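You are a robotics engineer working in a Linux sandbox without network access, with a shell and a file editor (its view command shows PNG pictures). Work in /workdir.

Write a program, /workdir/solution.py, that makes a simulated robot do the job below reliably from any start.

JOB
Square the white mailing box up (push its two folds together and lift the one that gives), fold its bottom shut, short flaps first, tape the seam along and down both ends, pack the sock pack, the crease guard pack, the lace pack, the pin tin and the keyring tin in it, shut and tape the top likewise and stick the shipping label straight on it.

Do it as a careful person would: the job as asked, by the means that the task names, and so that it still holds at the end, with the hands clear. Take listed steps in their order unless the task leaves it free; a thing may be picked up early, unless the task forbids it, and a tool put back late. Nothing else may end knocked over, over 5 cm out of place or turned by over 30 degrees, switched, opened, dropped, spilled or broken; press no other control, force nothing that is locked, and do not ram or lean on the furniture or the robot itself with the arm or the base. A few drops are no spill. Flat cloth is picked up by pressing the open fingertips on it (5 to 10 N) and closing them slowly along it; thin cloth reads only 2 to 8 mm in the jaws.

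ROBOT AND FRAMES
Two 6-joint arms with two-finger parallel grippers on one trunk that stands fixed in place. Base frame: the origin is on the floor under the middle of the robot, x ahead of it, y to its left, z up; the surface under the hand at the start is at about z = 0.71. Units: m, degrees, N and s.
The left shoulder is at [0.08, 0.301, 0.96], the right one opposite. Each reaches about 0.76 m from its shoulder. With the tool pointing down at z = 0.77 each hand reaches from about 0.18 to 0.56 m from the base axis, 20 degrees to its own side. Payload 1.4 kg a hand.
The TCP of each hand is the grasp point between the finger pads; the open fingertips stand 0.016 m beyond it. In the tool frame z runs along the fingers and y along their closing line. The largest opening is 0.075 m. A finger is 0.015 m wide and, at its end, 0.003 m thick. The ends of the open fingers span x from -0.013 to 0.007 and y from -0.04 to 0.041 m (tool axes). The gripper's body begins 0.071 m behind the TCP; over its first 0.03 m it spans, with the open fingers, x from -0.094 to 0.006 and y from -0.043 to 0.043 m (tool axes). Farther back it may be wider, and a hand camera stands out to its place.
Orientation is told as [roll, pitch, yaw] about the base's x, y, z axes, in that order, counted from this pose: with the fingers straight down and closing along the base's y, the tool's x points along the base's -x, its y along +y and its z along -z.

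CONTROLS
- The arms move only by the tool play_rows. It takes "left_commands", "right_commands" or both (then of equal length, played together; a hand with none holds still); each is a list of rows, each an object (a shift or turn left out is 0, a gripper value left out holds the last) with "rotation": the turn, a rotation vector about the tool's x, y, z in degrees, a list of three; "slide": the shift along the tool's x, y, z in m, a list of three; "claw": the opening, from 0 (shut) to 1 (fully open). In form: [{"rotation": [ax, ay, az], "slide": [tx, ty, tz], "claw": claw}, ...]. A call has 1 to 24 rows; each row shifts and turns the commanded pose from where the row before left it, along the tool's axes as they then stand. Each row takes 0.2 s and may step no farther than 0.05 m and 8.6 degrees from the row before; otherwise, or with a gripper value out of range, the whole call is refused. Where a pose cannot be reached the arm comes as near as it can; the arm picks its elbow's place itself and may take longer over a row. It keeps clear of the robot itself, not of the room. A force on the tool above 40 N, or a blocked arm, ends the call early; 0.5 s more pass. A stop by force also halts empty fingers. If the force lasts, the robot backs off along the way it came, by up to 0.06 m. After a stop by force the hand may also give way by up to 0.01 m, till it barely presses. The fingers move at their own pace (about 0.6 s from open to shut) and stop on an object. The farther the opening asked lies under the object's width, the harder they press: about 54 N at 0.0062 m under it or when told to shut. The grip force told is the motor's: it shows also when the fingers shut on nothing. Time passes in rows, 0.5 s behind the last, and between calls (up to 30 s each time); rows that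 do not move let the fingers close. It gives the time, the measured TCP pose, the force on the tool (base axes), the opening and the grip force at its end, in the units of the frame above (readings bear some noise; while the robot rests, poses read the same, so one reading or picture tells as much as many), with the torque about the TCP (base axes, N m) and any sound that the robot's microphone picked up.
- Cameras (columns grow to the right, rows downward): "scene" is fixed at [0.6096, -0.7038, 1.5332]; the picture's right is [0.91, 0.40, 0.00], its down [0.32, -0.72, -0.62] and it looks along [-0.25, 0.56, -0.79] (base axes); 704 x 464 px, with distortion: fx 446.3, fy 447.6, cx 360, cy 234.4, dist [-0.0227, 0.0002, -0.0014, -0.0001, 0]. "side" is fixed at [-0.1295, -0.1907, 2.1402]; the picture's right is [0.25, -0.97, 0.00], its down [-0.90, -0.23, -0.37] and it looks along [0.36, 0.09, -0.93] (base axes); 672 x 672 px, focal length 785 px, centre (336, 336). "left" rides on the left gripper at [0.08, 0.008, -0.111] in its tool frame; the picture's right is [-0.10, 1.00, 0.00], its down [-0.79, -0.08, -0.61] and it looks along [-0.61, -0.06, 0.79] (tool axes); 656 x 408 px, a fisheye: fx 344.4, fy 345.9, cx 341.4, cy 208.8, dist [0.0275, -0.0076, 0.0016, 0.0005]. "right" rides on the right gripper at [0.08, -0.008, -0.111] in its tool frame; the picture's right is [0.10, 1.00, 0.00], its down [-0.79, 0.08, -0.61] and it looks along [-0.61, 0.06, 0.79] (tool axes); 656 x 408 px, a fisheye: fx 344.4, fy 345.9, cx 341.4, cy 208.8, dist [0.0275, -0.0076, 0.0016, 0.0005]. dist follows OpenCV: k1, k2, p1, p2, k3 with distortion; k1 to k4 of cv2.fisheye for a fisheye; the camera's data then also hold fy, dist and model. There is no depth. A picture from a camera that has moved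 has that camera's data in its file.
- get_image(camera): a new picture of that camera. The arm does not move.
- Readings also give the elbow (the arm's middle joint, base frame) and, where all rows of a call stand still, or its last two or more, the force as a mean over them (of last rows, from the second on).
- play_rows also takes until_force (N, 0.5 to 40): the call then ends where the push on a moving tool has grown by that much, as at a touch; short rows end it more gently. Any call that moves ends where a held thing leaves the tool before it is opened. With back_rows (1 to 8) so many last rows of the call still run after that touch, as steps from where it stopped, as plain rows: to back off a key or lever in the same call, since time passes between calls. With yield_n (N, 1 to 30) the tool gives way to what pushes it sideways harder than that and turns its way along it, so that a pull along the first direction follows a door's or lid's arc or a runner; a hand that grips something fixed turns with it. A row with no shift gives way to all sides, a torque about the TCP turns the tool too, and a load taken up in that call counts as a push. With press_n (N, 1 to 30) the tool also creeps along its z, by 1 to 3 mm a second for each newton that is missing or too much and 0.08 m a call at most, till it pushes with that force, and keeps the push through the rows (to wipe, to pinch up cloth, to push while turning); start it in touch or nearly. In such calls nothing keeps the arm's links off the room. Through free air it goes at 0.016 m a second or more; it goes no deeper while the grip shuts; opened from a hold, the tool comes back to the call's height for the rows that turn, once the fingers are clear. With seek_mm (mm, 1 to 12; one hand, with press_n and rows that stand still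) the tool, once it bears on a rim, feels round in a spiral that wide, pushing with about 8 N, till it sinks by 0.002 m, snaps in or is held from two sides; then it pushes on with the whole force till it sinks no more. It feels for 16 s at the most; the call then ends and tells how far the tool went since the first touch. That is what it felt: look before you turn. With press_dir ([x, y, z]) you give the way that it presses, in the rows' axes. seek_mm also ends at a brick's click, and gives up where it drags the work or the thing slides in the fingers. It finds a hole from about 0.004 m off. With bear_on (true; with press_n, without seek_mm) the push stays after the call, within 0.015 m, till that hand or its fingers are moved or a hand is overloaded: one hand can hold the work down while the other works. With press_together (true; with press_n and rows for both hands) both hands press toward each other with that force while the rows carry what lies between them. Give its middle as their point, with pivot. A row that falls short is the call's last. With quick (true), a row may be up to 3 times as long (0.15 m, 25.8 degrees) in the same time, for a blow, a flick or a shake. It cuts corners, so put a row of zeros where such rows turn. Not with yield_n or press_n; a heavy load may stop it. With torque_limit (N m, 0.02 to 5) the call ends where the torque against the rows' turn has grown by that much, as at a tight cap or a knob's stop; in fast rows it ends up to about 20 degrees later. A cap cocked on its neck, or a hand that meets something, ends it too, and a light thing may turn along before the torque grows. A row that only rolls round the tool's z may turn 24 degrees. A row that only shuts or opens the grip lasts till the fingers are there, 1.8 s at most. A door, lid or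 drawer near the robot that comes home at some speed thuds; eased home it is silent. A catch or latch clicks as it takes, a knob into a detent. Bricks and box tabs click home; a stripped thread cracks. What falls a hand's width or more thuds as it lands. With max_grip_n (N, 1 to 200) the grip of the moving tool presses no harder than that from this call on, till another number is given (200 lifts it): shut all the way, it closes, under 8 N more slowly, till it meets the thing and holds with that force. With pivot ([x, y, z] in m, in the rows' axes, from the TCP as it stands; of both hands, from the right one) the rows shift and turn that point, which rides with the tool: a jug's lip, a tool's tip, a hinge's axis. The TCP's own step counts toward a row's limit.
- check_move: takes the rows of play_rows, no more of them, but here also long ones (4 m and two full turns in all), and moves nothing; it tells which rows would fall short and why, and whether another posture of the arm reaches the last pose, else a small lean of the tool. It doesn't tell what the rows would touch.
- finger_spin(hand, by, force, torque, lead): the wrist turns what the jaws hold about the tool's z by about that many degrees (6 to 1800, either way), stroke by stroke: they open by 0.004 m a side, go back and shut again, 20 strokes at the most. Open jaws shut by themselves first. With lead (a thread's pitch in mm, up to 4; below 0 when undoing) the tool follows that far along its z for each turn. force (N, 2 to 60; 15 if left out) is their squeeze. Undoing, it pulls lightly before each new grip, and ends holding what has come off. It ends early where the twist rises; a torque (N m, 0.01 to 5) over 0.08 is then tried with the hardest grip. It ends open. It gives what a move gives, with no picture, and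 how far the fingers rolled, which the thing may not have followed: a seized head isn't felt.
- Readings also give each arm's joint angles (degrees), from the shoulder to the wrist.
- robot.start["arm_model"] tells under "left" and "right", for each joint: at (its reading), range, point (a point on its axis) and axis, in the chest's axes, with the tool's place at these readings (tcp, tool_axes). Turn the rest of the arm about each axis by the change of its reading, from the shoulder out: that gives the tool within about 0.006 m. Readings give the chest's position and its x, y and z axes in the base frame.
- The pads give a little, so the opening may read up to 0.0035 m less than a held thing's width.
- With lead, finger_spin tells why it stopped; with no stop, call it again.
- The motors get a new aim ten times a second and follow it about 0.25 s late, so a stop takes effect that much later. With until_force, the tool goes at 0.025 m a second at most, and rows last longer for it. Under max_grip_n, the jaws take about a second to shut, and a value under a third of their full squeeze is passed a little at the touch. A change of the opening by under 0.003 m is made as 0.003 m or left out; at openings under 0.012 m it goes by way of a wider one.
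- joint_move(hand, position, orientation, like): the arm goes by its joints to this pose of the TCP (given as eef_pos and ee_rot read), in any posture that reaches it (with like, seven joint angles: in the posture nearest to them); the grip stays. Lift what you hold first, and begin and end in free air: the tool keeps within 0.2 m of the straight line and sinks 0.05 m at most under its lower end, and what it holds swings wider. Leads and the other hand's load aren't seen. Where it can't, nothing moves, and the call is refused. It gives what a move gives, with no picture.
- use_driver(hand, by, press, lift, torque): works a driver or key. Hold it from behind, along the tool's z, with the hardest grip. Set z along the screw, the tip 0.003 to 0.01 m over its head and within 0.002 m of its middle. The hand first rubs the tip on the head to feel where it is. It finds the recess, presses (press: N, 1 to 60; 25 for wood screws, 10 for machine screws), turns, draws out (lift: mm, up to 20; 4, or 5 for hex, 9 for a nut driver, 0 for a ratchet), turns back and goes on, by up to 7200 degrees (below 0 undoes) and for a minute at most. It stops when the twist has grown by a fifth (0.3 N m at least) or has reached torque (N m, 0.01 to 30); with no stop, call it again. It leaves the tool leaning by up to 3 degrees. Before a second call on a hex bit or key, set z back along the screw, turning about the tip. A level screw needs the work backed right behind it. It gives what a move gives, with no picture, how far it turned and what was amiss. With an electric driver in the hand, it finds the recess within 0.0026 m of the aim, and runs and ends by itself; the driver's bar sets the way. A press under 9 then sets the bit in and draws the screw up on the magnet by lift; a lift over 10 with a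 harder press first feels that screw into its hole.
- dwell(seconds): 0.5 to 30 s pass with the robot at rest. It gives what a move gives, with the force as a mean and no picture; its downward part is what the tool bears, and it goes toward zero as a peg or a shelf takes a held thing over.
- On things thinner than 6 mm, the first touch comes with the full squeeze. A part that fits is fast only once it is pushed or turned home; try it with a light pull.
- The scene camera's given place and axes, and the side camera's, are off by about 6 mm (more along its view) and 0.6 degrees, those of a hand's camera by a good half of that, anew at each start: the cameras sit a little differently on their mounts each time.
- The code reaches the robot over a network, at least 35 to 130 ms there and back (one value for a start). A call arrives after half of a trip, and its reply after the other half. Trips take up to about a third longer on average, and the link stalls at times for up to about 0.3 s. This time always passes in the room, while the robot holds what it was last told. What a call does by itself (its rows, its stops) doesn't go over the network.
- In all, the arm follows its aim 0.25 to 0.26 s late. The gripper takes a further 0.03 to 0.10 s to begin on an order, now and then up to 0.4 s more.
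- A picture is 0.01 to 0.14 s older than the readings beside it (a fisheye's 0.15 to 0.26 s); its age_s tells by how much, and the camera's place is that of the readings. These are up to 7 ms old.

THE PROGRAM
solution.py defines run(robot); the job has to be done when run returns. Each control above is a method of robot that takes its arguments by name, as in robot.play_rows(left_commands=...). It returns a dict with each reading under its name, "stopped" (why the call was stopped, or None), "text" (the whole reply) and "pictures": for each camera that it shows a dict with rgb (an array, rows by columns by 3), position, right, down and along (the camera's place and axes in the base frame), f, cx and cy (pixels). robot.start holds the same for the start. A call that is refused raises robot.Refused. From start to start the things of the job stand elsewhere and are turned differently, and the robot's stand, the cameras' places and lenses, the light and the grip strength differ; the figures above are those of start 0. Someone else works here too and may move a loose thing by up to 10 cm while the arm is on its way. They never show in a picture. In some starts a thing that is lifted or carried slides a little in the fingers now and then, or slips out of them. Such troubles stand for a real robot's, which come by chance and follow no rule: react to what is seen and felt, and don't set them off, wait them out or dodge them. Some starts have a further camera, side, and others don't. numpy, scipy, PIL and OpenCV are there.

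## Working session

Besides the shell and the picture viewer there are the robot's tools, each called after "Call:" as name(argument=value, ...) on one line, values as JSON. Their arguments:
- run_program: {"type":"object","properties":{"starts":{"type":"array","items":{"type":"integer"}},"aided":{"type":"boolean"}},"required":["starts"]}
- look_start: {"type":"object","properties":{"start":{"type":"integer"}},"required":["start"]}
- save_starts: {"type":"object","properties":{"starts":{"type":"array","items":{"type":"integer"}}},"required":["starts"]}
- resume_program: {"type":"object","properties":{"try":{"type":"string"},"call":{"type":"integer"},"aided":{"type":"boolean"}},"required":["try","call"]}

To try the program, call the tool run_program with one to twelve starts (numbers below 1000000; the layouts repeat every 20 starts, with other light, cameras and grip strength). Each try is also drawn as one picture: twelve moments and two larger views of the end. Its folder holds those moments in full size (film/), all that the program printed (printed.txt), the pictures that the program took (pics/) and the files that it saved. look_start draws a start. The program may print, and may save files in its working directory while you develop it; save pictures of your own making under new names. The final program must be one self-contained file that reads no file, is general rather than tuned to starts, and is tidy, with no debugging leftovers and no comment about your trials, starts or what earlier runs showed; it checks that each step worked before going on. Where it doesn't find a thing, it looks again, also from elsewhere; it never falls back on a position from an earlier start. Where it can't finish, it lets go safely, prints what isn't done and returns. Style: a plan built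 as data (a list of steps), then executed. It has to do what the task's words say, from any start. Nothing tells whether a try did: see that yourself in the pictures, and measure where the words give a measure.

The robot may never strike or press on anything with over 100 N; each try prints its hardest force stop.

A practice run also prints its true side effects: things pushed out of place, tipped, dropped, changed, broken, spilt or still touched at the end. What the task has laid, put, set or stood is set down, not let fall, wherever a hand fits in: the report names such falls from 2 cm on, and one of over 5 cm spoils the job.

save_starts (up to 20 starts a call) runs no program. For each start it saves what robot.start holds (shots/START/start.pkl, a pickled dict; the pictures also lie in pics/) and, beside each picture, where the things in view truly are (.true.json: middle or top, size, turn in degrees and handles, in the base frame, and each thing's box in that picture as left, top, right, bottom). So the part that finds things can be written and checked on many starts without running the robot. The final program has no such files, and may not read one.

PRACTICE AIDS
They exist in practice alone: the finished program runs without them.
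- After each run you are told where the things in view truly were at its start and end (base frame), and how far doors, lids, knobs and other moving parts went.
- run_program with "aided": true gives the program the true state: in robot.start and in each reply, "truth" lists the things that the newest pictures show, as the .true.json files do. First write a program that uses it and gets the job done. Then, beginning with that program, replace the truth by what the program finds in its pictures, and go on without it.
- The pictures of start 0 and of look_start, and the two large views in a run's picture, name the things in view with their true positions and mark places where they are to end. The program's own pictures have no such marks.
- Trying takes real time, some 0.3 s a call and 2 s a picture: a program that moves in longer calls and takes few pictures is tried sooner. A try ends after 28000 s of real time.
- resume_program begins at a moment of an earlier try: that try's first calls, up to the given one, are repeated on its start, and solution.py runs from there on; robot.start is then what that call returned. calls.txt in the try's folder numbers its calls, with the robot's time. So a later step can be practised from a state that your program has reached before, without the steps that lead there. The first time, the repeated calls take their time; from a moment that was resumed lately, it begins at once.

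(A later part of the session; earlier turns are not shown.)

```bash
cd /workdir && cat src/10_kinematics.py src/30_body.py
```

```text
from functools import partial
from typing import NamedTuple

import cv2
import numpy as np
import scipy.sparse as sparse
from scipy.optimize import least_squares
from scipy.sparse.csgraph import connected_components
from scipy.spatial.transform import Rotation

cv2.setNumThreads(1)

# ---------------------------------------------------------------- geometry (m, degrees)

TABLE = 0.71
X, Y, Z = np.eye(3)
HANDS = ('left', 'right')
SIDE = {'left': 1.0, 'right': -1.0}
OTHER = {'left': 'right', 'right': 'left'}


class Failed(Exception):
    """A step did not reach its aim."""


def vec(*values):
    return np.array(values, float)


def unit(v):
    return v / np.linalg.norm(v, axis=-1, keepdims=True)


def sin(angle):
    return np.sin(np.radians(angle))


def cos(angle):
    return np.cos(np.radians(angle))


def angle_of(x, y):
    return np.degrees(np.arctan2(y, x))


def heading(v):
    return angle_of(v[..., 0], v[..., 1])


def wrap(angle, period=360.0):
    return (angle + period / 2) % period - period / 2


def triple(*parts):
    """Vectors from their components, any of which may be an array."""
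    return np.stack(np.broadcast_arrays(*parts), axis=-1).astype(float)


def times(amount, direction):
    return np.asarray(amount, float)[..., None] * direction


def dot(a, b):
    return np.sum(a * b, axis=-1)


def cross(a, b):
    return a[..., [1, 2, 0]] * b[..., [2, 0, 1]] - a[..., [2, 0, 1]] * b[..., [1, 2, 0]]


def rotated(R, v):
    return (R @ np.asarray(v, float)[..., None])[..., 0]


def about_axis(k, angle):
    i, j = (k + 1) % 3, (k + 2) % 3
    R = np.zeros(np.shape(angle) + (3, 3))
    R[..., k, k] = 1
    R[..., i, i] = R[..., j, j] = cos(angle)
    R[..., j, i] = sin(angle)
    R[..., i, j] = -R[..., j, i]
    return R


rx, ry, rz = (partial(about_axis, k) for k in range(3))


def turn(rotation_vector):
    return Rotation.from_rotvec(rotation_vector, degrees=True).as_matrix()


def turn_vector(R):
    return Rotation.from_matrix(R).as_rotvec(degrees=True)


class Pose:
    """A place p and axes R, or arrays of them; `a @ b` chains poses and `a(points)` carries points."""

    def __init__(self, p=(0, 0, 0), R=np.eye(3)):
        self.p, self.R = np.array(p, float), R

    def __matmul__(self, other):
        return Pose(self(other.p), self.R @ other.R)

    def __call__(self, points):
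        return rotated(self.R, points) + self.p

    def __getitem__(self, index):
        shape = np.broadcast_shapes(self.p.shape[:-1], self.R.shape[:-2])
        return Pose(np.broadcast_to(self.p, shape + (3,))[index], np.broadcast_to(self.R, shape + (3, 3))[index])

    def axis(self, k):
        return self.R[..., k]

    def inverse(self):
        back = np.swapaxes(self.R, -1, -2)
        return Pose(-rotated(back, self.p), back)

    def shifted(self, by):
        return Pose(self.p + by, self.R)

    def turned(self, R, about):
        return Pose(about + rotated(R, self.p - about), R @ self.R)

    def toward(self, other, share):
        return Pose(self.p + share * (other.p - self.p), self.R @ turn(share * turn_vector(self.R.T @ other.R)))

    def gap(self, other):
        angle = np.degrees(np.arccos(np.clip((np.sum(self.R * other.R) - 1) / 2, -1, 1)))
        return np.linalg.norm(self.p - other.p), angle


def joined(*poses):
    """Arrays of poses, one after the other along their last axis."""
    parts = [pose[:] for pose in poses]
    return Pose(np.concatenate([part.p for part in parts], axis=-2), np.concatenate([part.R for part in parts], axis=-3))


def tool_axes(roll=0.0, pitch=0.0, yaw=0.0):
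    return rz(yaw) @ ry(pitch) @ rx(roll) @ np.diag([-1.0, 1.0, -1.0])


def axes_from(z, x):
    """Axes with the given z, and with x on the side of the given x."""
    z = unit(np.asarray(z, float))
    y = unit(cross(z, np.asarray(x, float)))
    return triple(cross(y, z), y, z)


# ---------------------------------------------------------------- the arms

JOINT_LOW = vec(-148, -88, 16, -87, 3, -117)
JOINT_HIGH = vec(173, 118, 174, 87, 177, 117)
JOINT_PACE = vec(5, 4, 4, 7, 7, 7)
JOINT_LAG = vec(0, 0, 0, 1.2, 1.2, 1.2)
STIFFNESS = np.radians(vec(80, 80, 80, 10, 10, 10))
DEAD_BAND = vec(0.25, 0.95, 0.85, 0.7, 0.8, 0.55)
FLEX = vec(0.03, 0.05, 0.03, 0.47, 0.7, 0.5)
BACKLASH = vec(0.16, 0.05, 0.02, 0.02, 0.08, 0.05)
TIP = vec(-0.003, 0, 0.016)
FLANGE_TO_TCP = vec(0.1663, 0, -0.044)
FLANGE_TO_TOOL = np.array([[0, 0, 1.0], [0, 1, 0], [-1, 0, 0]])


def shoulder(hand):
    return vec(0.06, 0.3 * SIDE[hand], 0.96)


def chain(hand, q):
    """The tool's pose, and a point on each joint's axis and that axis."""
    s = SIDE[hand]
    q = np.moveaxis(q, -1, 0)
    base = rz(-s * q[0])
    upper = base @ ry(q[1])
    fore = base @ ry(q[1] + q[2] - 90)
    wrist = base @ ry(q[1] + q[2] + q[3] - 90)
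    neck = wrist @ rz(s * (q[4] - 90))
    flange = neck @ rx(-s * q[5])
    links = shoulder(hand), 0.02 * base[..., 0], 0.264 * upper[..., 2], fore @ vec(0.245, 0, 0.06), 0.074 * wrist[..., 0], 0 * Z
    points = np.cumsum(np.swapaxes(triple(*links), -1, -2), axis=-2)
    axes = triple(-s * Z, base[..., 1], base[..., 1], base[..., 1], s * wrist[..., 2], -s * neck[..., 0])
    return Pose(points[..., 5, :] + flange @ FLANGE_TO_TCP, flange @ FLANGE_TO_TOOL), points, np.swapaxes(axes, -1, -2)


def forward(hand, q):
    return chain(hand, q)[0]


def inverse(hand, pose):
    """Joint angles for a tool pose; out of reach they lie beyond the joints' limits."""
    s = SIDE[hand]
    flange = pose.R @ FLANGE_TO_TOOL.T
    centre = pose.p - flange @ FLANGE_TO_TCP - shoulder(hand)
    yaw = heading(centre)
    M = rz(-yaw) @ flange
    swing = np.degrees(np.arcsin(np.clip(M[..., 1, 0], -1, 1)))
    pitch = wrap(angle_of(M[..., 0, 0], -M[..., 2, 0]) - 60) + 60
    out = np.hypot(centre[..., 0], centre[..., 1]) - 0.02 - 0.074 * cos(pitch)
    up = centre[..., 2] + 0.074 * sin(pitch)
    upper, fore = 0.264, np.hypot(0.245, 0.06)
    c = (out ** 2 + up ** 2 - upper ** 2 - fore ** 2) / (2 * upper * fore)
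    bend = np.degrees(np.arccos(np.clip(c, -1, 1)) - np.arccosh(np.maximum(c, 1)))
    lean = angle_of(up, out) - angle_of(upper + fore * cos(bend), fore * sin(bend))
    elbow = bend + angle_of(0.245, 0.06)
    return triple(-s * yaw, lean, elbow, pitch - lean - elbow + 90, 90 + s * swing, -s * angle_of(M[..., 1, 1], -M[..., 1, 2]))


def joint_margin(q):
    return np.minimum(q - JOINT_LOW, JOINT_HIGH - q).min(axis=-1)


def joint_torques(hand, q, forces):
    """Torques of forces (base axes) at points (tool axes) about the six joints."""
    tool, points, axes = chain(hand, q)
    return sum((np.sum(cross(tool(at) - points, force) * axes, axis=1) for at, force in forces), np.zeros(6))


def own_weight_torques(hand, q):
    tool, points, axes = chain(hand, q)
    centres = np.vstack([(points[1:4] + points[2:5]) / 2, points[4] + 0.04 * tool.R[:, 2], tool((-0.029, 0, -0.09))])
    weights = np.triu(np.ones((6, 6)))[:, 1:] * vec(11.8, 9.8, 3.9, 3.4, 5.9)
    levers = weights @ centres - weights.sum(axis=1)[:, None] * points
    return np.sum(cross(levers, -Z) * axes, axis=1)


class Arm:
    """What is known of one arm: its calibration, its readings, its last command and its load.

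    A state of the arm is six joint angles and the force with which its point of contact pushes."""

    def __init__(self, hand, reply):
        self.hand = hand
        self.offsets = np.zeros(6)
        self.base = Pose()
        self.mount = None
        self.carried = []
        self.contact, self.push = TIP, np.zeros(3)
        self.trim = np.zeros(6)
        self.slide = np.zeros(6)
        self.read(reply)
        self.aim = self.reading
        self.goal = self.q

    def read(self, reply):
        self.reading = Pose(reply[self.hand + '_eef_pos'], tool_axes(*reply[self.hand + '_ee_rot']))
        self.q = np.delete(np.array(reply[self.hand + '_joint angles'], float), 2)
        self.width = reply[self.hand + '_width']
        self.force = np.array(reply[self.hand + '_ft_force'])
        self.torque = np.array(reply[self.hand + '_ft_torque'])

    @property
    def state(self):
        return np.r_[self.goal, self.push]

    def load(self, q, push):
        """Joint torques from what the hand carries and from the force with which it pushes."""
        return joint_torques(self.hand, q, self.carried + [(self.contact, -push)])

    def sag(self, q, push):
        return FLEX * (own_weight_torques(self.hand, q) + self.load(q, push))

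    def link_angles(self):
        return self.q + self.sag(self.q, self.push) - BACKLASH * self.slide

    @property
    def pose(self):
        return self.base @ forward(self.hand, self.link_angles() + self.offsets)

    @property
    def target(self):
        return self.base @ forward(self.hand, self.goal + self.offsets + self.sag(self.goal, self.push))

    @property
    def miss(self):
        """How far the point of contact is from where it was sent."""
        return self.pose(self.contact) - self.target(self.contact)

    def roughly(self, poses):
        return inverse(self.hand, self.base.inverse() @ poses) - self.offsets

    def solve(self, pose, push=np.zeros(3)):
        """The state that puts the tool at a pose while it pushes with this force."""
        q = self.roughly(pose)
        return np.r_[q - self.sag(q, push), push]


# ---------------------------------------------------------------- moving and looking

def straight(start, end, step=0.03, swing=6.0):
    """Poses along a straight line, without the first."""
    distance, angle = start.gap(end)
    count = max(1, int(np.ceil(max(distance / step, angle / swing))))
    return [start.toward(end, i / count) for i in range(1, count + 1)]


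def stretched(path, count):
    """A path of joint angles spread over `count` rows, without its first point."""
    path = np.array(path)
    at = np.linspace(0, len(path) - 1, count + 1)[1:]
    return np.column_stack([np.interp(at, np.arange(len(path)), column) for column in path.T])


class Body:
    """Both arms and all cameras. Poses given to it are true poses; it allows for friction and load."""

    def __init__(self, robot):
        self.robot = robot
        self.arms = {hand: Arm(hand, robot.start) for hand in HANDS}
        self.fixed = {name: View(name, data).pose for name, data in robot.start['pictures'].items() if name not in HANDS}
        self.interrupted = None

    def call(self, control, **arguments):
        reply = getattr(self.robot, control)(**arguments)
        for arm in self.arms.values():
            arm.read(reply)
        return reply

    def pose(self, hand):
        return self.arms[hand].pose

    def goal(self, hand):
        return self.arms[hand].target

    def commands(self, hand, states):
        """Motor poses that bring the arm through states, a row each. The slow wrist joints are led."""
        arm, out = self.arms[hand], []
        pace = np.gradient(np.vstack([arm.goal, states[:, :6]]), axis=0)[1:]
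        pace[-1] = 0
        for q, push, lead in zip(states[:, :6], states[:, 6:], np.clip(pace * JOINT_LAG, -4, 4)):
            arm.slide = np.clip(arm.slide + (q - arm.goal) / 0.3, -1, 1)
            arm.goal, arm.push = q, push
            motors = q + lead + DEAD_BAND * arm.slide - arm.load(q, push) / STIFFNESS + arm.trim
            out.append(forward(hand, np.clip(motors, JOINT_LOW, JOINT_HIGH)))
        return out

    def play(self, goals, claw=None, rest=0, **options):
        """Run states, a row each, on one or both arms. False if the robot cut the move short."""
        count = max(len(path) for path in goals.values())
        goals = {hand: stretched([self.arms[hand].state, *path], count) for hand, path in goals.items()}
        parts = np.array_split(np.arange(count), int(np.ceil((count + rest) / 22)))
        for part in parts:
            rows = self.rows({hand: path[part] for hand, path in goals.items()})
            for hand in rows:
                rows[hand] += [{} for _ in range(rest if part is parts[-1] else 0)]
                if claw is not None:
                    rows[hand][0]['claw'] = float(np.clip((claw[hand] if isinstance(claw, dict) else claw) / 0.075, 0, 1))
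            if not self.send(rows, **options):
                return False
        return True

    def rows(self, goals):
        aims = {hand: [self.arms[hand].aim] + self.commands(hand, path) for hand, path in goals.items()}
        rows = {hand: [] for hand in goals}
        for steps in zip(*(zip(a, a[1:]) for a in aims.values())):
            gaps = [start.gap(end) for start, end in steps]
            parts = max(1, *(int(np.ceil(max(distance / 0.048, angle / 8.4))) for distance, angle in gaps))
            for hand, (start, end) in zip(aims, steps):
                between = [start.toward(end, k / parts) for k in range(parts)] + [end]
                for before, after in zip(between, between[1:]):
                    change = before.inverse() @ after
                    rows[hand].append({'slide': change.p.tolist(), 'rotation': turn_vector(change.R).tolist()})
                self.arms[hand].aim = end
        return rows

    def send(self, rows, **options):
        for first in range(0, max(map(len, rows.values())), 24):
            reply = self.call('play_rows', **{h + '_commands': r[first:first + 24] for h, r in rows.items()}, **options)
            short = [f'{key}: {value}' for key, value in reply.items() if 'out of reach' in key or 'short' in key]
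            if reply['stopped'] or short:
                self.interrupted = reply['stopped'] or short[0]
                for hand in rows:
                    self.take_up(hand)
                return False
        return True

    def must(self, finished):
        if not finished:
            raise Failed(f'a move was cut short ({self.interrupted})')

    def take_up(self, hand):
        """Make the robot's commanded pose known again after it changed it by itself."""
        arm = self.arms[hand]
        reply = self.call('dwell', seconds=0.5)
        arm.aim, arm.goal, arm.push, arm.trim, arm.slide = arm.reading, arm.q, np.zeros(3), np.zeros(6), np.zeros(6)
        try:
            self.call('joint_move', hand=hand, position=list(reply[hand + '_eef_pos']),
                      orientation=list(reply[hand + '_ee_rot']), like=list(reply[hand + '_joint angles']))
        except self.robot.Refused:
            pass

    def states(self, hand, poses, push=(0, 0, 0)):
        """The arm's states for poses and for one force, or a force for each pose."""
        poses = list(poses)
        states = np.array([self.arms[hand].solve(*pair) for pair in zip(poses, np.broadcast_to(push, (len(poses), 3)))])
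        if joint_margin(states[:, :6]).min() < -1.5:
            raise Failed(f'the {hand} hand cannot reach where it has to go')
        return states

    def follow(self, paths, push={}, **options):
        """Run tool poses, a row each."""
        return self.play({hand: self.states(hand, poses, push.get(hand, 0 * Z)) for hand, poses in paths.items()}, **options)

    def move(self, targets, push={}, step=0.03, swing=6.0, **options):
        """Straight lines to the targets, on which the pushes change evenly to the given ones."""
        paths = {hand: straight(self.goal(hand), pose, step, swing) for hand, pose in targets.items()}
        ramps = {hand: stretched([self.arms[hand].push, push.get(hand, 0 * Z)], len(path)) for hand, path in paths.items()}
        return self.follow(paths, ramps, **options)

    def swing(self, targets, **options):
        """To the targets with every joint turning evenly."""
        paths = {}
        for hand, pose in targets.items():
            start, end = self.arms[hand].state, self.states(hand, [pose])[0]
            paths[hand] = stretched([start, end], max(1, int(np.ceil(np.max(np.abs(end - start)[:6] / JOINT_PACE)))))
        return self.play(paths, **options)

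    def stay(self, hands, **options):
        return self.play({hand: [self.arms[hand].state] for hand in hands}, **options)

    def settle(self, hands, within=0.0015, tries=4):
        """Correct the commands until the joints stand at their goals. True if they do."""
        self.stay(hands, rest=1)
        for _ in range(tries):
            off = []
            for hand in hands:
                arm = self.arms[hand]
                distance, angle = forward(hand, arm.goal).gap(arm.reading)
                if distance > within or angle > 400 * within:
                    miss = np.clip(arm.goal - arm.q, -6, 6)
                    fix = np.abs(miss) > 0.15
                    arm.trim = arm.trim + 0.85 * miss * fix
                    arm.slide = np.where(fix, np.sign(miss), arm.slide)
                    off.append(hand)
            if not off:
                return True
            self.stay(off, rest=2)
        return False

    def grip(self, hands, width, force=200):
        self.stay(hands, claw=width, rest=4, max_grip_n=force)

    def look(self, name):
        view = View(name, self.robot.get_image(camera=name)['pictures'][name])
        if name in self.fixed:
            view.pose = self.fixed[name]
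        elif self.arms[name].mount is not None:
            view.pose = self.pose(name) @ self.arms[name].mount
        return view


def placed(hand, x, y, z, roll=0.0, pitch=0.0, yaw=0.0):
    """A pose given for the left hand, mirrored for the right one."""
    s = SIDE[hand]
    return Pose((x, s * y, z), tool_axes(s * roll, pitch, s * yaw))


OUTER_VIEWS = [(0.30, 0.42, 0.98, 0, 0, 0), (0.38, 0.44, 0.91, 0, 10, -55), (0.30, 0.32, 0.92, -40, -15, -30),
               (0.39, 0.36, 0.90, 10, 8, 25), (0.33, 0.36, 1.08, 0, -45, -25)]
INNER_VIEWS = [(0.30, 0.10, 0.98, 0, 0, 0), (0.33, 0.05, 0.91, -5, 0, -85), (0.33, 0.24, 0.98, 35, -25, 10),
               (0.35, 0.10, 0.90, 5, 0, 35), (0.30, 0.12, 0.95, -35, -10, 10)]
REST = (0.27, 0.45, 0.99, 0, -5, -15)


def survey(body):
    """Photograph the table from many postures and calibrate the arms by it. Gives the pictures."""
    shots = []
    body.swing({hand: placed(hand, *REST) for hand in HANDS}, claw=0.075)
    for inner in HANDS:
        for near, far in zip(INNER_VIEWS, OUTER_VIEWS):
            body.swing({inner: placed(inner, *near), OTHER[inner]: placed(OTHER[inner], *far)}, rest=5)
            for hand, arm in body.arms.items():
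                shots.append((body.look(hand), arm.link_angles(), arm.reading))
        body.swing({hand: placed(hand, *REST) for hand in HANDS})
    calibrate(body.arms, shots)
    return [view for view, _, _ in shots]
```

```bash
cd /workdir && cat src/40_room.py src/50_moves.py src/65_tape.py dev/x20.py
```

```text
# ---------------------------------------------------------------- shapes of the box, the arms and the room

CARD = 0.0035
LENGTH, WIDTH, HEIGHT, FLAP = 0.24, 0.17, 0.101, 0.0865
LEFT, RIGHT, NEAR, FAR = (1, 0), (-1, 0), (0, 1), (0, -1)
SHORT_SIDES, LONG_SIDES = (LEFT, RIGHT), (NEAR, FAR)
DECK = (HEIGHT + CARD) / 2


class Block:
    def __init__(self, pose, size):
        self.pose, self.half = pose, np.array(size, float) / 2

    def moved(self, pose):
        return Block(pose @ self.pose, 2 * self.half)

    def points(self, spacing=0.03):
        counts = 2 + (2 * self.half / spacing).astype(int)
        return self.pose(triple(*np.meshgrid(*map(np.linspace, -self.half, self.half, counts))).reshape(-1, 3))


def block_between(low, high):
    return Block(Pose((np.array(low) + high) / 2), np.array(high) - low)


def distances(blocks, points):
    """Signed distance of each point from the nearest block."""
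    nearest = np.ones(points.shape[:-1])
    for block in blocks:
        beyond = np.abs((points - block.pose.p) @ block.pose.R) - block.half
        x, y, z = np.moveaxis(beyond, -1, 0)
        outside = np.sqrt(np.maximum(x, 0) ** 2 + np.maximum(y, 0) ** 2 + np.maximum(z, 0) ** 2)
        nearest = np.minimum(nearest, outside + np.minimum(np.maximum(np.maximum(x, y), z), 0))
    return nearest


class Box:
    """The mailing box. Its pose lies in its middle, with x along the length and z through the open ends.

    A side is (±1, 0) for a short wall and (0, ±1) for a long one; an end is -1 or 1, along z.
    `corner` is the angle between the walls, and a flap's angle is 0 when it is straight and 90 when it is shut."""

    def __init__(self, pose, corner=90.0):
        self.pose, self.corner = pose, corner
        self.flaps = {(side, end): 0.0 for side in SHORT_SIDES + LONG_SIDES for end in (-1, 1)}

    def at(self, pose):
        other = Box(pose, self.corner)
        other.flaps = dict(self.flaps)
        return other

    def folded(self, sides, angle, end=1):
        other = self.at(self.pose)
        other.flaps.update({(side, end): angle for side in sides})
        return other

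    def upright(self):
        """The same box, told with its z up and its x to the left."""
        x, z = np.sign(self.pose.R[1, 0]), np.sign(self.pose.R[2, 2])
        other = Box(self.pose @ Pose(R=np.diag([x, x * z, z])), 90 + z * (self.corner - 90))
        other.flaps = {(side, end): self.flaps[(x * side[0], x * z * side[1]), z * end] for side, end in self.flaps}
        return other

    def wall(self, side):
        """The middle of a wall's inner face, with x along the wall and y outward; its length and its height."""
        across = vec(cos(self.corner), sin(self.corner), 0)
        along = across * side[0] if side[0] else -X * side[1]
        centre = side[0] * LENGTH / 2 * X + side[1] * WIDTH / 2 * across
        frame = Pose(centre, np.column_stack([-along, cross(Z, -along), Z]))
        return self.pose @ frame, WIDTH if side[0] else LENGTH, HEIGHT - 2 * CARD * abs(side[0])

    def flap(self, side, end, angle=None):
        """The middle of a flap's crease, with x along the crease, y outward and z toward the flap's edge."""
        frame, _, height = self.wall(side)
        angle = self.flaps[side, end] if angle is None else angle
        return frame @ Pose((0, CARD / 2, end * height / 2), ry(90 - 90 * end) @ rx(angle))

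    def blocks(self):
        out = []
        for side in SHORT_SIDES + LONG_SIDES:
            frame, length, height = self.wall(side)
            out.append(Block(frame @ Pose(CARD / 2 * Y), (length, CARD, height)))
            out += [Block(self.flap(side, end) @ Pose(FLAP / 2 * Z), (length, CARD, FLAP)) for end in (-1, 1)]
        return out

    def points(self):
        return np.vstack([block.points() for block in self.blocks()])


ROBOT_BLOCKS = [block_between((-0.2, -0.38, 0.76), (0.165, 0.38, 0.87)), block_between((-0.2, -0.08, 0.7), (0.08, 0.08, 1.7))]
# Balls that fill the hand, as x, y, z in the tool's axes and a radius; a finger's y counts from its pad.
FINGER_BALLS = np.array([(-0.009, 0.001, 0.012, 0.004), (0.003, 0.001, 0.012, 0.004), (-0.014, 0.005, -0.006, 0.006),
                         (0.002, 0.005, -0.006, 0.006), (-0.027, 0.01, -0.03, 0.01), (-0.002, 0.01, -0.03, 0.01),
                         (-0.073, 0.017, -0.06, 0.014), (-0.04, 0.017, -0.06, 0.014), (-0.006, 0.017, -0.06, 0.014)])
HAND_BALLS = np.array([(x, y, -0.085, 0.016) for x in (-0.08, -0.044, -0.008) for y in (-0.03, 0.03)]
                      + [(-0.044, 0, z, 0.033) for z in (-0.11, -0.14, -0.175)] + [(0.025, 0, -0.11, 0.012), (0.08, 0, -0.111, 0.023)])
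TIP_BALLS = 8


class Balls:
    """Balls that fill a thing: their centres, for one or many of its poses, and their radii."""

    def __init__(self, centres, radii):
        self.centres, self.radii = centres, radii

    def without_tips(self):
        return Balls(self.centres[..., TIP_BALLS:, :], self.radii[TIP_BALLS:])

    def seen_from(self, pose):
        back = pose.inverse()
        return Balls(self.centres @ np.swapaxes(back.R, -1, -2) + back.p[..., None, :], self.radii)

    def clear_of(self, blocks):
        return np.min(distances(blocks, self.centres) - self.radii, axis=-1)

    def apart_from(self, other):
        a, b = self.centres, other.centres
        squares = dot(a, a)[..., None] + dot(b, b)[..., None, :] - 2 * a @ np.swapaxes(b, -1, -2)
        return np.min(np.sqrt(np.maximum(squares, 0)) - self.radii[:, None] - other.radii, axis=(-1, -2))


def arm_balls(arm, q, width, held=None):
    """An arm from the fingertips to the elbow, with the balls of a held thing (tool axes and radius)."""
    tool, points, axes = chain(arm.hand, q + arm.offsets)
    fingers = np.repeat(FINGER_BALLS + (0, width / 2, 0, 0), 2, axis=0)
    fingers[::2, 1] *= -1
    hand = np.vstack([fingers, HAND_BALLS] + ([] if held is None else [held]))
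    elbow, wrist, neck = (points[..., k:k + 1, :] for k in (2, 3, 4))
    centres = np.concatenate([hand[:, :3] @ np.swapaxes(tool.R, -1, -2) + tool.p[..., None, :],
                              neck + 0.066 * SIDE[arm.hand] * axes[..., 4:5, :], (neck + wrist) / 2,
                              wrist + np.linspace(0, 1, 6)[:, None] * (elbow - wrist)], axis=-2)
    return Balls(centres @ arm.base.R.T + arm.base.p, np.concatenate([hand[:, 3], [0.04, 0.04], np.full(6, 0.046)]))


def touching(point, inward, R, width=0.0):
    """The tool pose whose fingertips, centred on a point of a surface, just touch that surface."""
    reach = 0.01 * np.abs(dot(R[..., 0], inward)) + (width / 2 + 0.003) * np.abs(dot(R[..., 1], inward))
    return Pose(point - rotated(R, TIP) - times(reach, inward), R)


def search(score, low, high, count=500, rounds=7):
    """The parameters between low and high with the best score, and that score. score takes rows of parameters."""
    random = np.random.default_rng(0)
    low, high = np.array(low, float), np.array(high, float)
    tried = random.uniform(low, high, (3 * count, len(low)))
    scores = score(tried)
    for k in range(rounds):
        best = np.argsort(-scores)[:max(3, 24 >> k)]
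        fresh = tried[random.choice(best, count)] + random.normal(size=(count, len(low))) * (high - low) * 0.12 * 0.68 ** k
        fresh = np.clip(fresh, low, high)
        tried, scores = np.vstack([tried[best], fresh]), np.concatenate([scores[best], score(fresh)])
    return tried[np.argmax(scores)], scores.max()


# ---------------------------------------------------------------- the workplace and free moves in it

class Bench:
    """The robot with what it knows of its workplace."""

    def __init__(self, body):
        self.body = body
        self.fixtures = []
        self.things = {}
        self.box = None
        self.held = {hand: None for hand in HANDS}

    def obstacles(self, *without):
        blocks = ROBOT_BLOCKS + self.fixtures + [b for name, thing in self.things.items() if name not in without for b in thing.blocks()]
        return blocks if 'box' in without or self.box is None else blocks + self.box.blocks()

    def balls(self, hand, q=None, width=None):
        """The arm with what it holds, where it stands unless joint angles are given."""
        arm = self.body.arms[hand]
        return arm_balls(arm, arm.goal if q is None else q, arm.width if width is None else width, self.held[hand])

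    def route(self, hand, goal, other):
        """A free path of joint angles to `goal`, straight or by way of two detours."""
        start, blocks = self.body.arms[hand].goal, self.obstacles()
        share = np.linspace(0, 1, 31)
        tents = np.array([np.interp(share, (0, 1 / 3, 2 / 3, 1), peak) for peak in ((0, 1, 0, 0), (0, 0, 1, 0))]).T

        def paths(detours):
            return start + share[:, None] * (goal - start) + tents @ detours.reshape(-1, 2, 6)

        def room(q):
            balls = self.balls(hand, q)
            return np.minimum(balls.clear_of(blocks), balls.apart_from(other) - 0.01)

        first, last = room(np.array([start, goal])) - 0.002
        wanted = np.minimum(0.025, np.minimum(first + 0.06 * share, last + 0.06 * (1 - share)))

        def score(detours):
            q = paths(detours)
            lack = np.maximum(wanted - room(q), np.maximum(-1.5 - joint_margin(q), 0) / 100).clip(0).max(axis=1)
            return -lack - np.abs(detours).mean(axis=1) * 1e-4

        detours = np.zeros(12)
        if score(detours[None])[0] < 0:
            span = np.tile(vec(35, 40, 50, 50, 40, 40), 2)
            detours, best = search(score, -span, span, count=120)
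            if best < -0.014:
                raise Failed(f'the {hand} hand finds no free way')
        path = paths(detours)[0]
        effort = np.cumsum(np.r_[0, np.max(np.abs(np.diff(path, axis=0)) / JOINT_PACE, axis=1) + 1e-6])
        at = np.linspace(0, effort[-1], int(np.ceil(effort[-1])) + 1)[1:]
        return np.column_stack([np.interp(at, effort, column) for column in path.T] + [0 * at] * 3)

    def travel(self, targets, **options):
        """Bring the hands to poses in free air, together where they stay apart."""
        body = self.body
        goals = {hand: body.states(hand, [pose])[0, :6] for hand, pose in targets.items()}
        standing = {hand: self.balls(hand) for hand in HANDS}
        order = sorted(goals, key=lambda hand: -self.balls(hand, goals[hand]).apart_from(standing[OTHER[hand]]))
        paths = {}
        for hand in order:
            paths[hand] = self.route(hand, goals[hand], standing[OTHER[hand]])
            standing[hand] = self.balls(hand, goals[hand])
        turns = [{hand: path} for hand, path in paths.items()]
        if len(paths) == 2:
            left, right = (self.balls(hand, stretched([body.arms[hand].state, *paths[hand]], 30)[:, :6]) for hand in HANDS)
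            if left.apart_from(right).min() > min(0.04, standing['left'].apart_from(standing['right']) - 0.002):
                turns = [paths]
        for moves in turns:
            if not body.play(moves, **options):
                raise Failed(f'a move through free air was stopped: {body.interrupted}')

    def retire(self, hands=HANDS):
        self.travel({hand: placed(hand, *REST) for hand in hands})

    def posture(self, hand, poses, boxes, axes, freedom, width=0.0, others=None):
        """The tool axes that leave the arm most room in `poses(axes)`, a pose for each of some states of the box.

        They differ from `axes` by no more than the angles of `freedom` about the tool's y, x and z."""
        arm, room = self.body.arms[hand], self.obstacles('box')
        scenes = [box.blocks() for box in boxes]
        others = self.balls(OTHER[hand]) if others is None else others

        def turned(rows):
            return axes @ ry(rows[..., 0]) @ rx(rows[..., 1]) @ rz(rows[..., 2])

        def score(rows):
            q = arm.roughly(poses(turned(rows)[:, None]))
            balls = self.balls(hand, q, width)
            rest = balls.without_tips()
            own = np.stack([Balls(rest.centres[:, k], rest.radii).clear_of(scene) for k, scene in enumerate(scenes)], axis=1)
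            margins = joint_margin(q) / 12, rest.clear_of(room) / 0.02, own / 0.008, balls.apart_from(others) / 0.025
            return np.minimum(np.min(margins, axis=(0, 2)), 1) - np.hypot(rows[:, 0], rows[:, 1]) / 100 - np.abs(rows[:, 2]) / 1000

        best, margin = search(score, -np.array(freedom), freedom, count=100)
        note('posture', hand, best.round(), margin) #DEV
        if margin < -0.8:
            raise Failed(f'the {hand} hand finds no posture for its work')
        return turned(best)


# ---------------------------------------------------------------- the tape gun

# The gun's axes: the origin is in the middle of the roll, x points from the handle to the head, z is up when it lies.
ROLLER, ROLLER_RADIUS, BLADE = vec(0.105, -0.0608, 0), 0.012, vec(0.094, -0.034, 0)
GUN_CENTRE, GUN_WEIGHT = vec(-0.01, -0.012, 0), 4.3
GUN_GRIPS = {'right': Pose((-0.112, -0.028, 0), tool_axes()), 'left': Pose((-0.158, -0.028, 0), tool_axes(0, -140, 0))}
GUN_BALLS = np.array([(0.03 * cos(a), 0.03 * sin(a), 0, 0.03) for a in range(0, 360, 60)]
                     + [(0.1, -0.055, z, 0.018) for z in (-0.012, 0.012)] + [(0.07, -0.045, 0, 0.025)])
GUN_PARTS = [((-0.054, -0.054, -0.035), (0.054, 0.054, 0.028)), ((-0.19, -0.04, -0.035), (-0.05, -0.016, 0.017)),
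             ((0.05, -0.075, -0.035), (0.12, -0.02, 0.028))]


class Gun:
    def __init__(self, pose):
        self.pose = pose

    def blocks(self):
        return [block_between(*part).moved(self.pose) for part in GUN_PARTS]


def bear_gun(bench, hand):
    """From now on this hand carries the gun, or none does."""
    for name, arm in bench.body.arms.items():
        inside = GUN_GRIPS[name].inverse()
        target = arm.target
        arm.carried, arm.contact = ([(inside(GUN_CENTRE), -GUN_WEIGHT * Z)], inside(ROLLER)) if name == hand else ([], TIP)
        arm.goal = arm.solve(target, arm.push)[:6]
        bench.held[name] = np.column_stack([inside(GUN_BALLS[:, :3]), GUN_BALLS[:, 3]]) if name == hand else None


def grip_handle(body, hand, grip):
    body.settle([hand])
    body.move({hand: grip}, step=0.015)
    body.grip([hand], 0)
    note('handle', hand, body.arms[hand].width) #DEV
    if not 0.016 < body.arms[hand].width < 0.027 and 'snap' in DEV: #DEVFIX
        raise Failed('the handle of the tape gun is not in the hand')


def take_gun(bench):
    body = bench.body
    grip = bench.things['gun'].pose @ GUN_GRIPS['right']
    bench.travel({'right': grip @ Pose(-0.06 * Z)}, claw=0.05)
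    grip_handle(body, 'right', grip)
    bear_gun(bench, 'right')
    body.move({'right': grip.shifted(0.09 * Z)}, step=0.012)
    del bench.things['gun']


def meeting_place(bench):
    """A pose of the gun, in free air, in which both hands can hold its handle."""
    blocks = bench.obstacles()

    def poses(rows):
        return Pose(rows[..., :3], rz(rows[..., 3]) @ ry(rows[..., 4]) @ rx(rows[..., 5]))

    def score(rows):
        gun, margins = poses(rows[:, None]), []
        for hand in HANDS:
            q = bench.body.arms[hand].roughly(gun @ GUN_GRIPS[hand] @ Pose([0 * Z, -0.06 * Z]))
            margins += [joint_margin(q) / 20, bench.balls(hand, q, 0.05).clear_of(blocks) / 0.05]
        return np.minimum(np.min(margins, axis=(0, 2)), 1) + sin(rows[:, 4]) / 10

    best, margin = search(score, (0.35, -0.2, 0.95, -60, -10, 45), (0.6, 0.2, 1.25, 60, 45, 135), count=150)
    note('meet', best, margin) #DEV
    return poses(best)


def pass_gun(bench, taker):
    body, giver, gun = bench.body, OTHER[taker], meeting_place(bench)
    grips = {hand: gun @ GUN_GRIPS[hand] for hand in HANDS}
    bench.travel({giver: grips[giver]})
    bench.travel({taker: grips[taker] @ Pose(-0.06 * Z)}, claw=0.06)
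    body.settle([giver])
    note('offered', look=1, cams=('left', 'right', 'scene')) #DEV
    grip_handle(body, taker, grips[taker])
    bear_gun(bench, taker)
    body.stay(HANDS, claw={giver: 0.06, taker: 0}, rest=4)
    body.move({giver: grips[giver] @ Pose(-0.06 * Z)}, step=0.015)


def rolling(box, along, up, tilt):
    """The left hand's pose with the gun's roller `along` the seam, from left to right, and `up` from the flaps.

    The handle trails by `tilt`."""
    axes = np.column_stack([-Z, X, -Y]) @ rz(-tilt)
    return box.pose @ Pose(triple(-along, 0, DECK + up), axes) @ Pose(-ROLLER) @ GUN_GRIPS['left']
GUN0=Pose((0.3996,-0.3551,0.745))
def room1(bench):
    bench.fixtures=room0()[:5]+room0()[7:8]
    bench.things['gun']=Gun(GUN0)
def go(bench):
    body=bench.body; box=bench.box; arm=body.arms['left']; room1(bench); bench.retire(['left']); take_gun(bench); note('lifted',look=1,cams=('right','scene'))
    pass_gun(bench,'left'); note('passed',look=1,cams=('left','right','scene')); mark(body,'passed')
    e=LENGTH/2+CARD; r=ROLLER_RADIUS; g=25
    bench.travel({'left':rolling(box,-e-r-0.05,0.04,g)}); press_seam(bench,0.06)
    body.move({'left':rolling(box,-e-r-0.015,-0.025,g)}); body.settle(['left'])
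    note('ready',arm.miss,look=1,cams=('right','left','side','scene')); mark(body,'ready')
def run(robot):
    spy,bench,body,snap=setup(robot); true_box('held'); go(bench); print([k for k in spy.truth if 'box' not in k])
```

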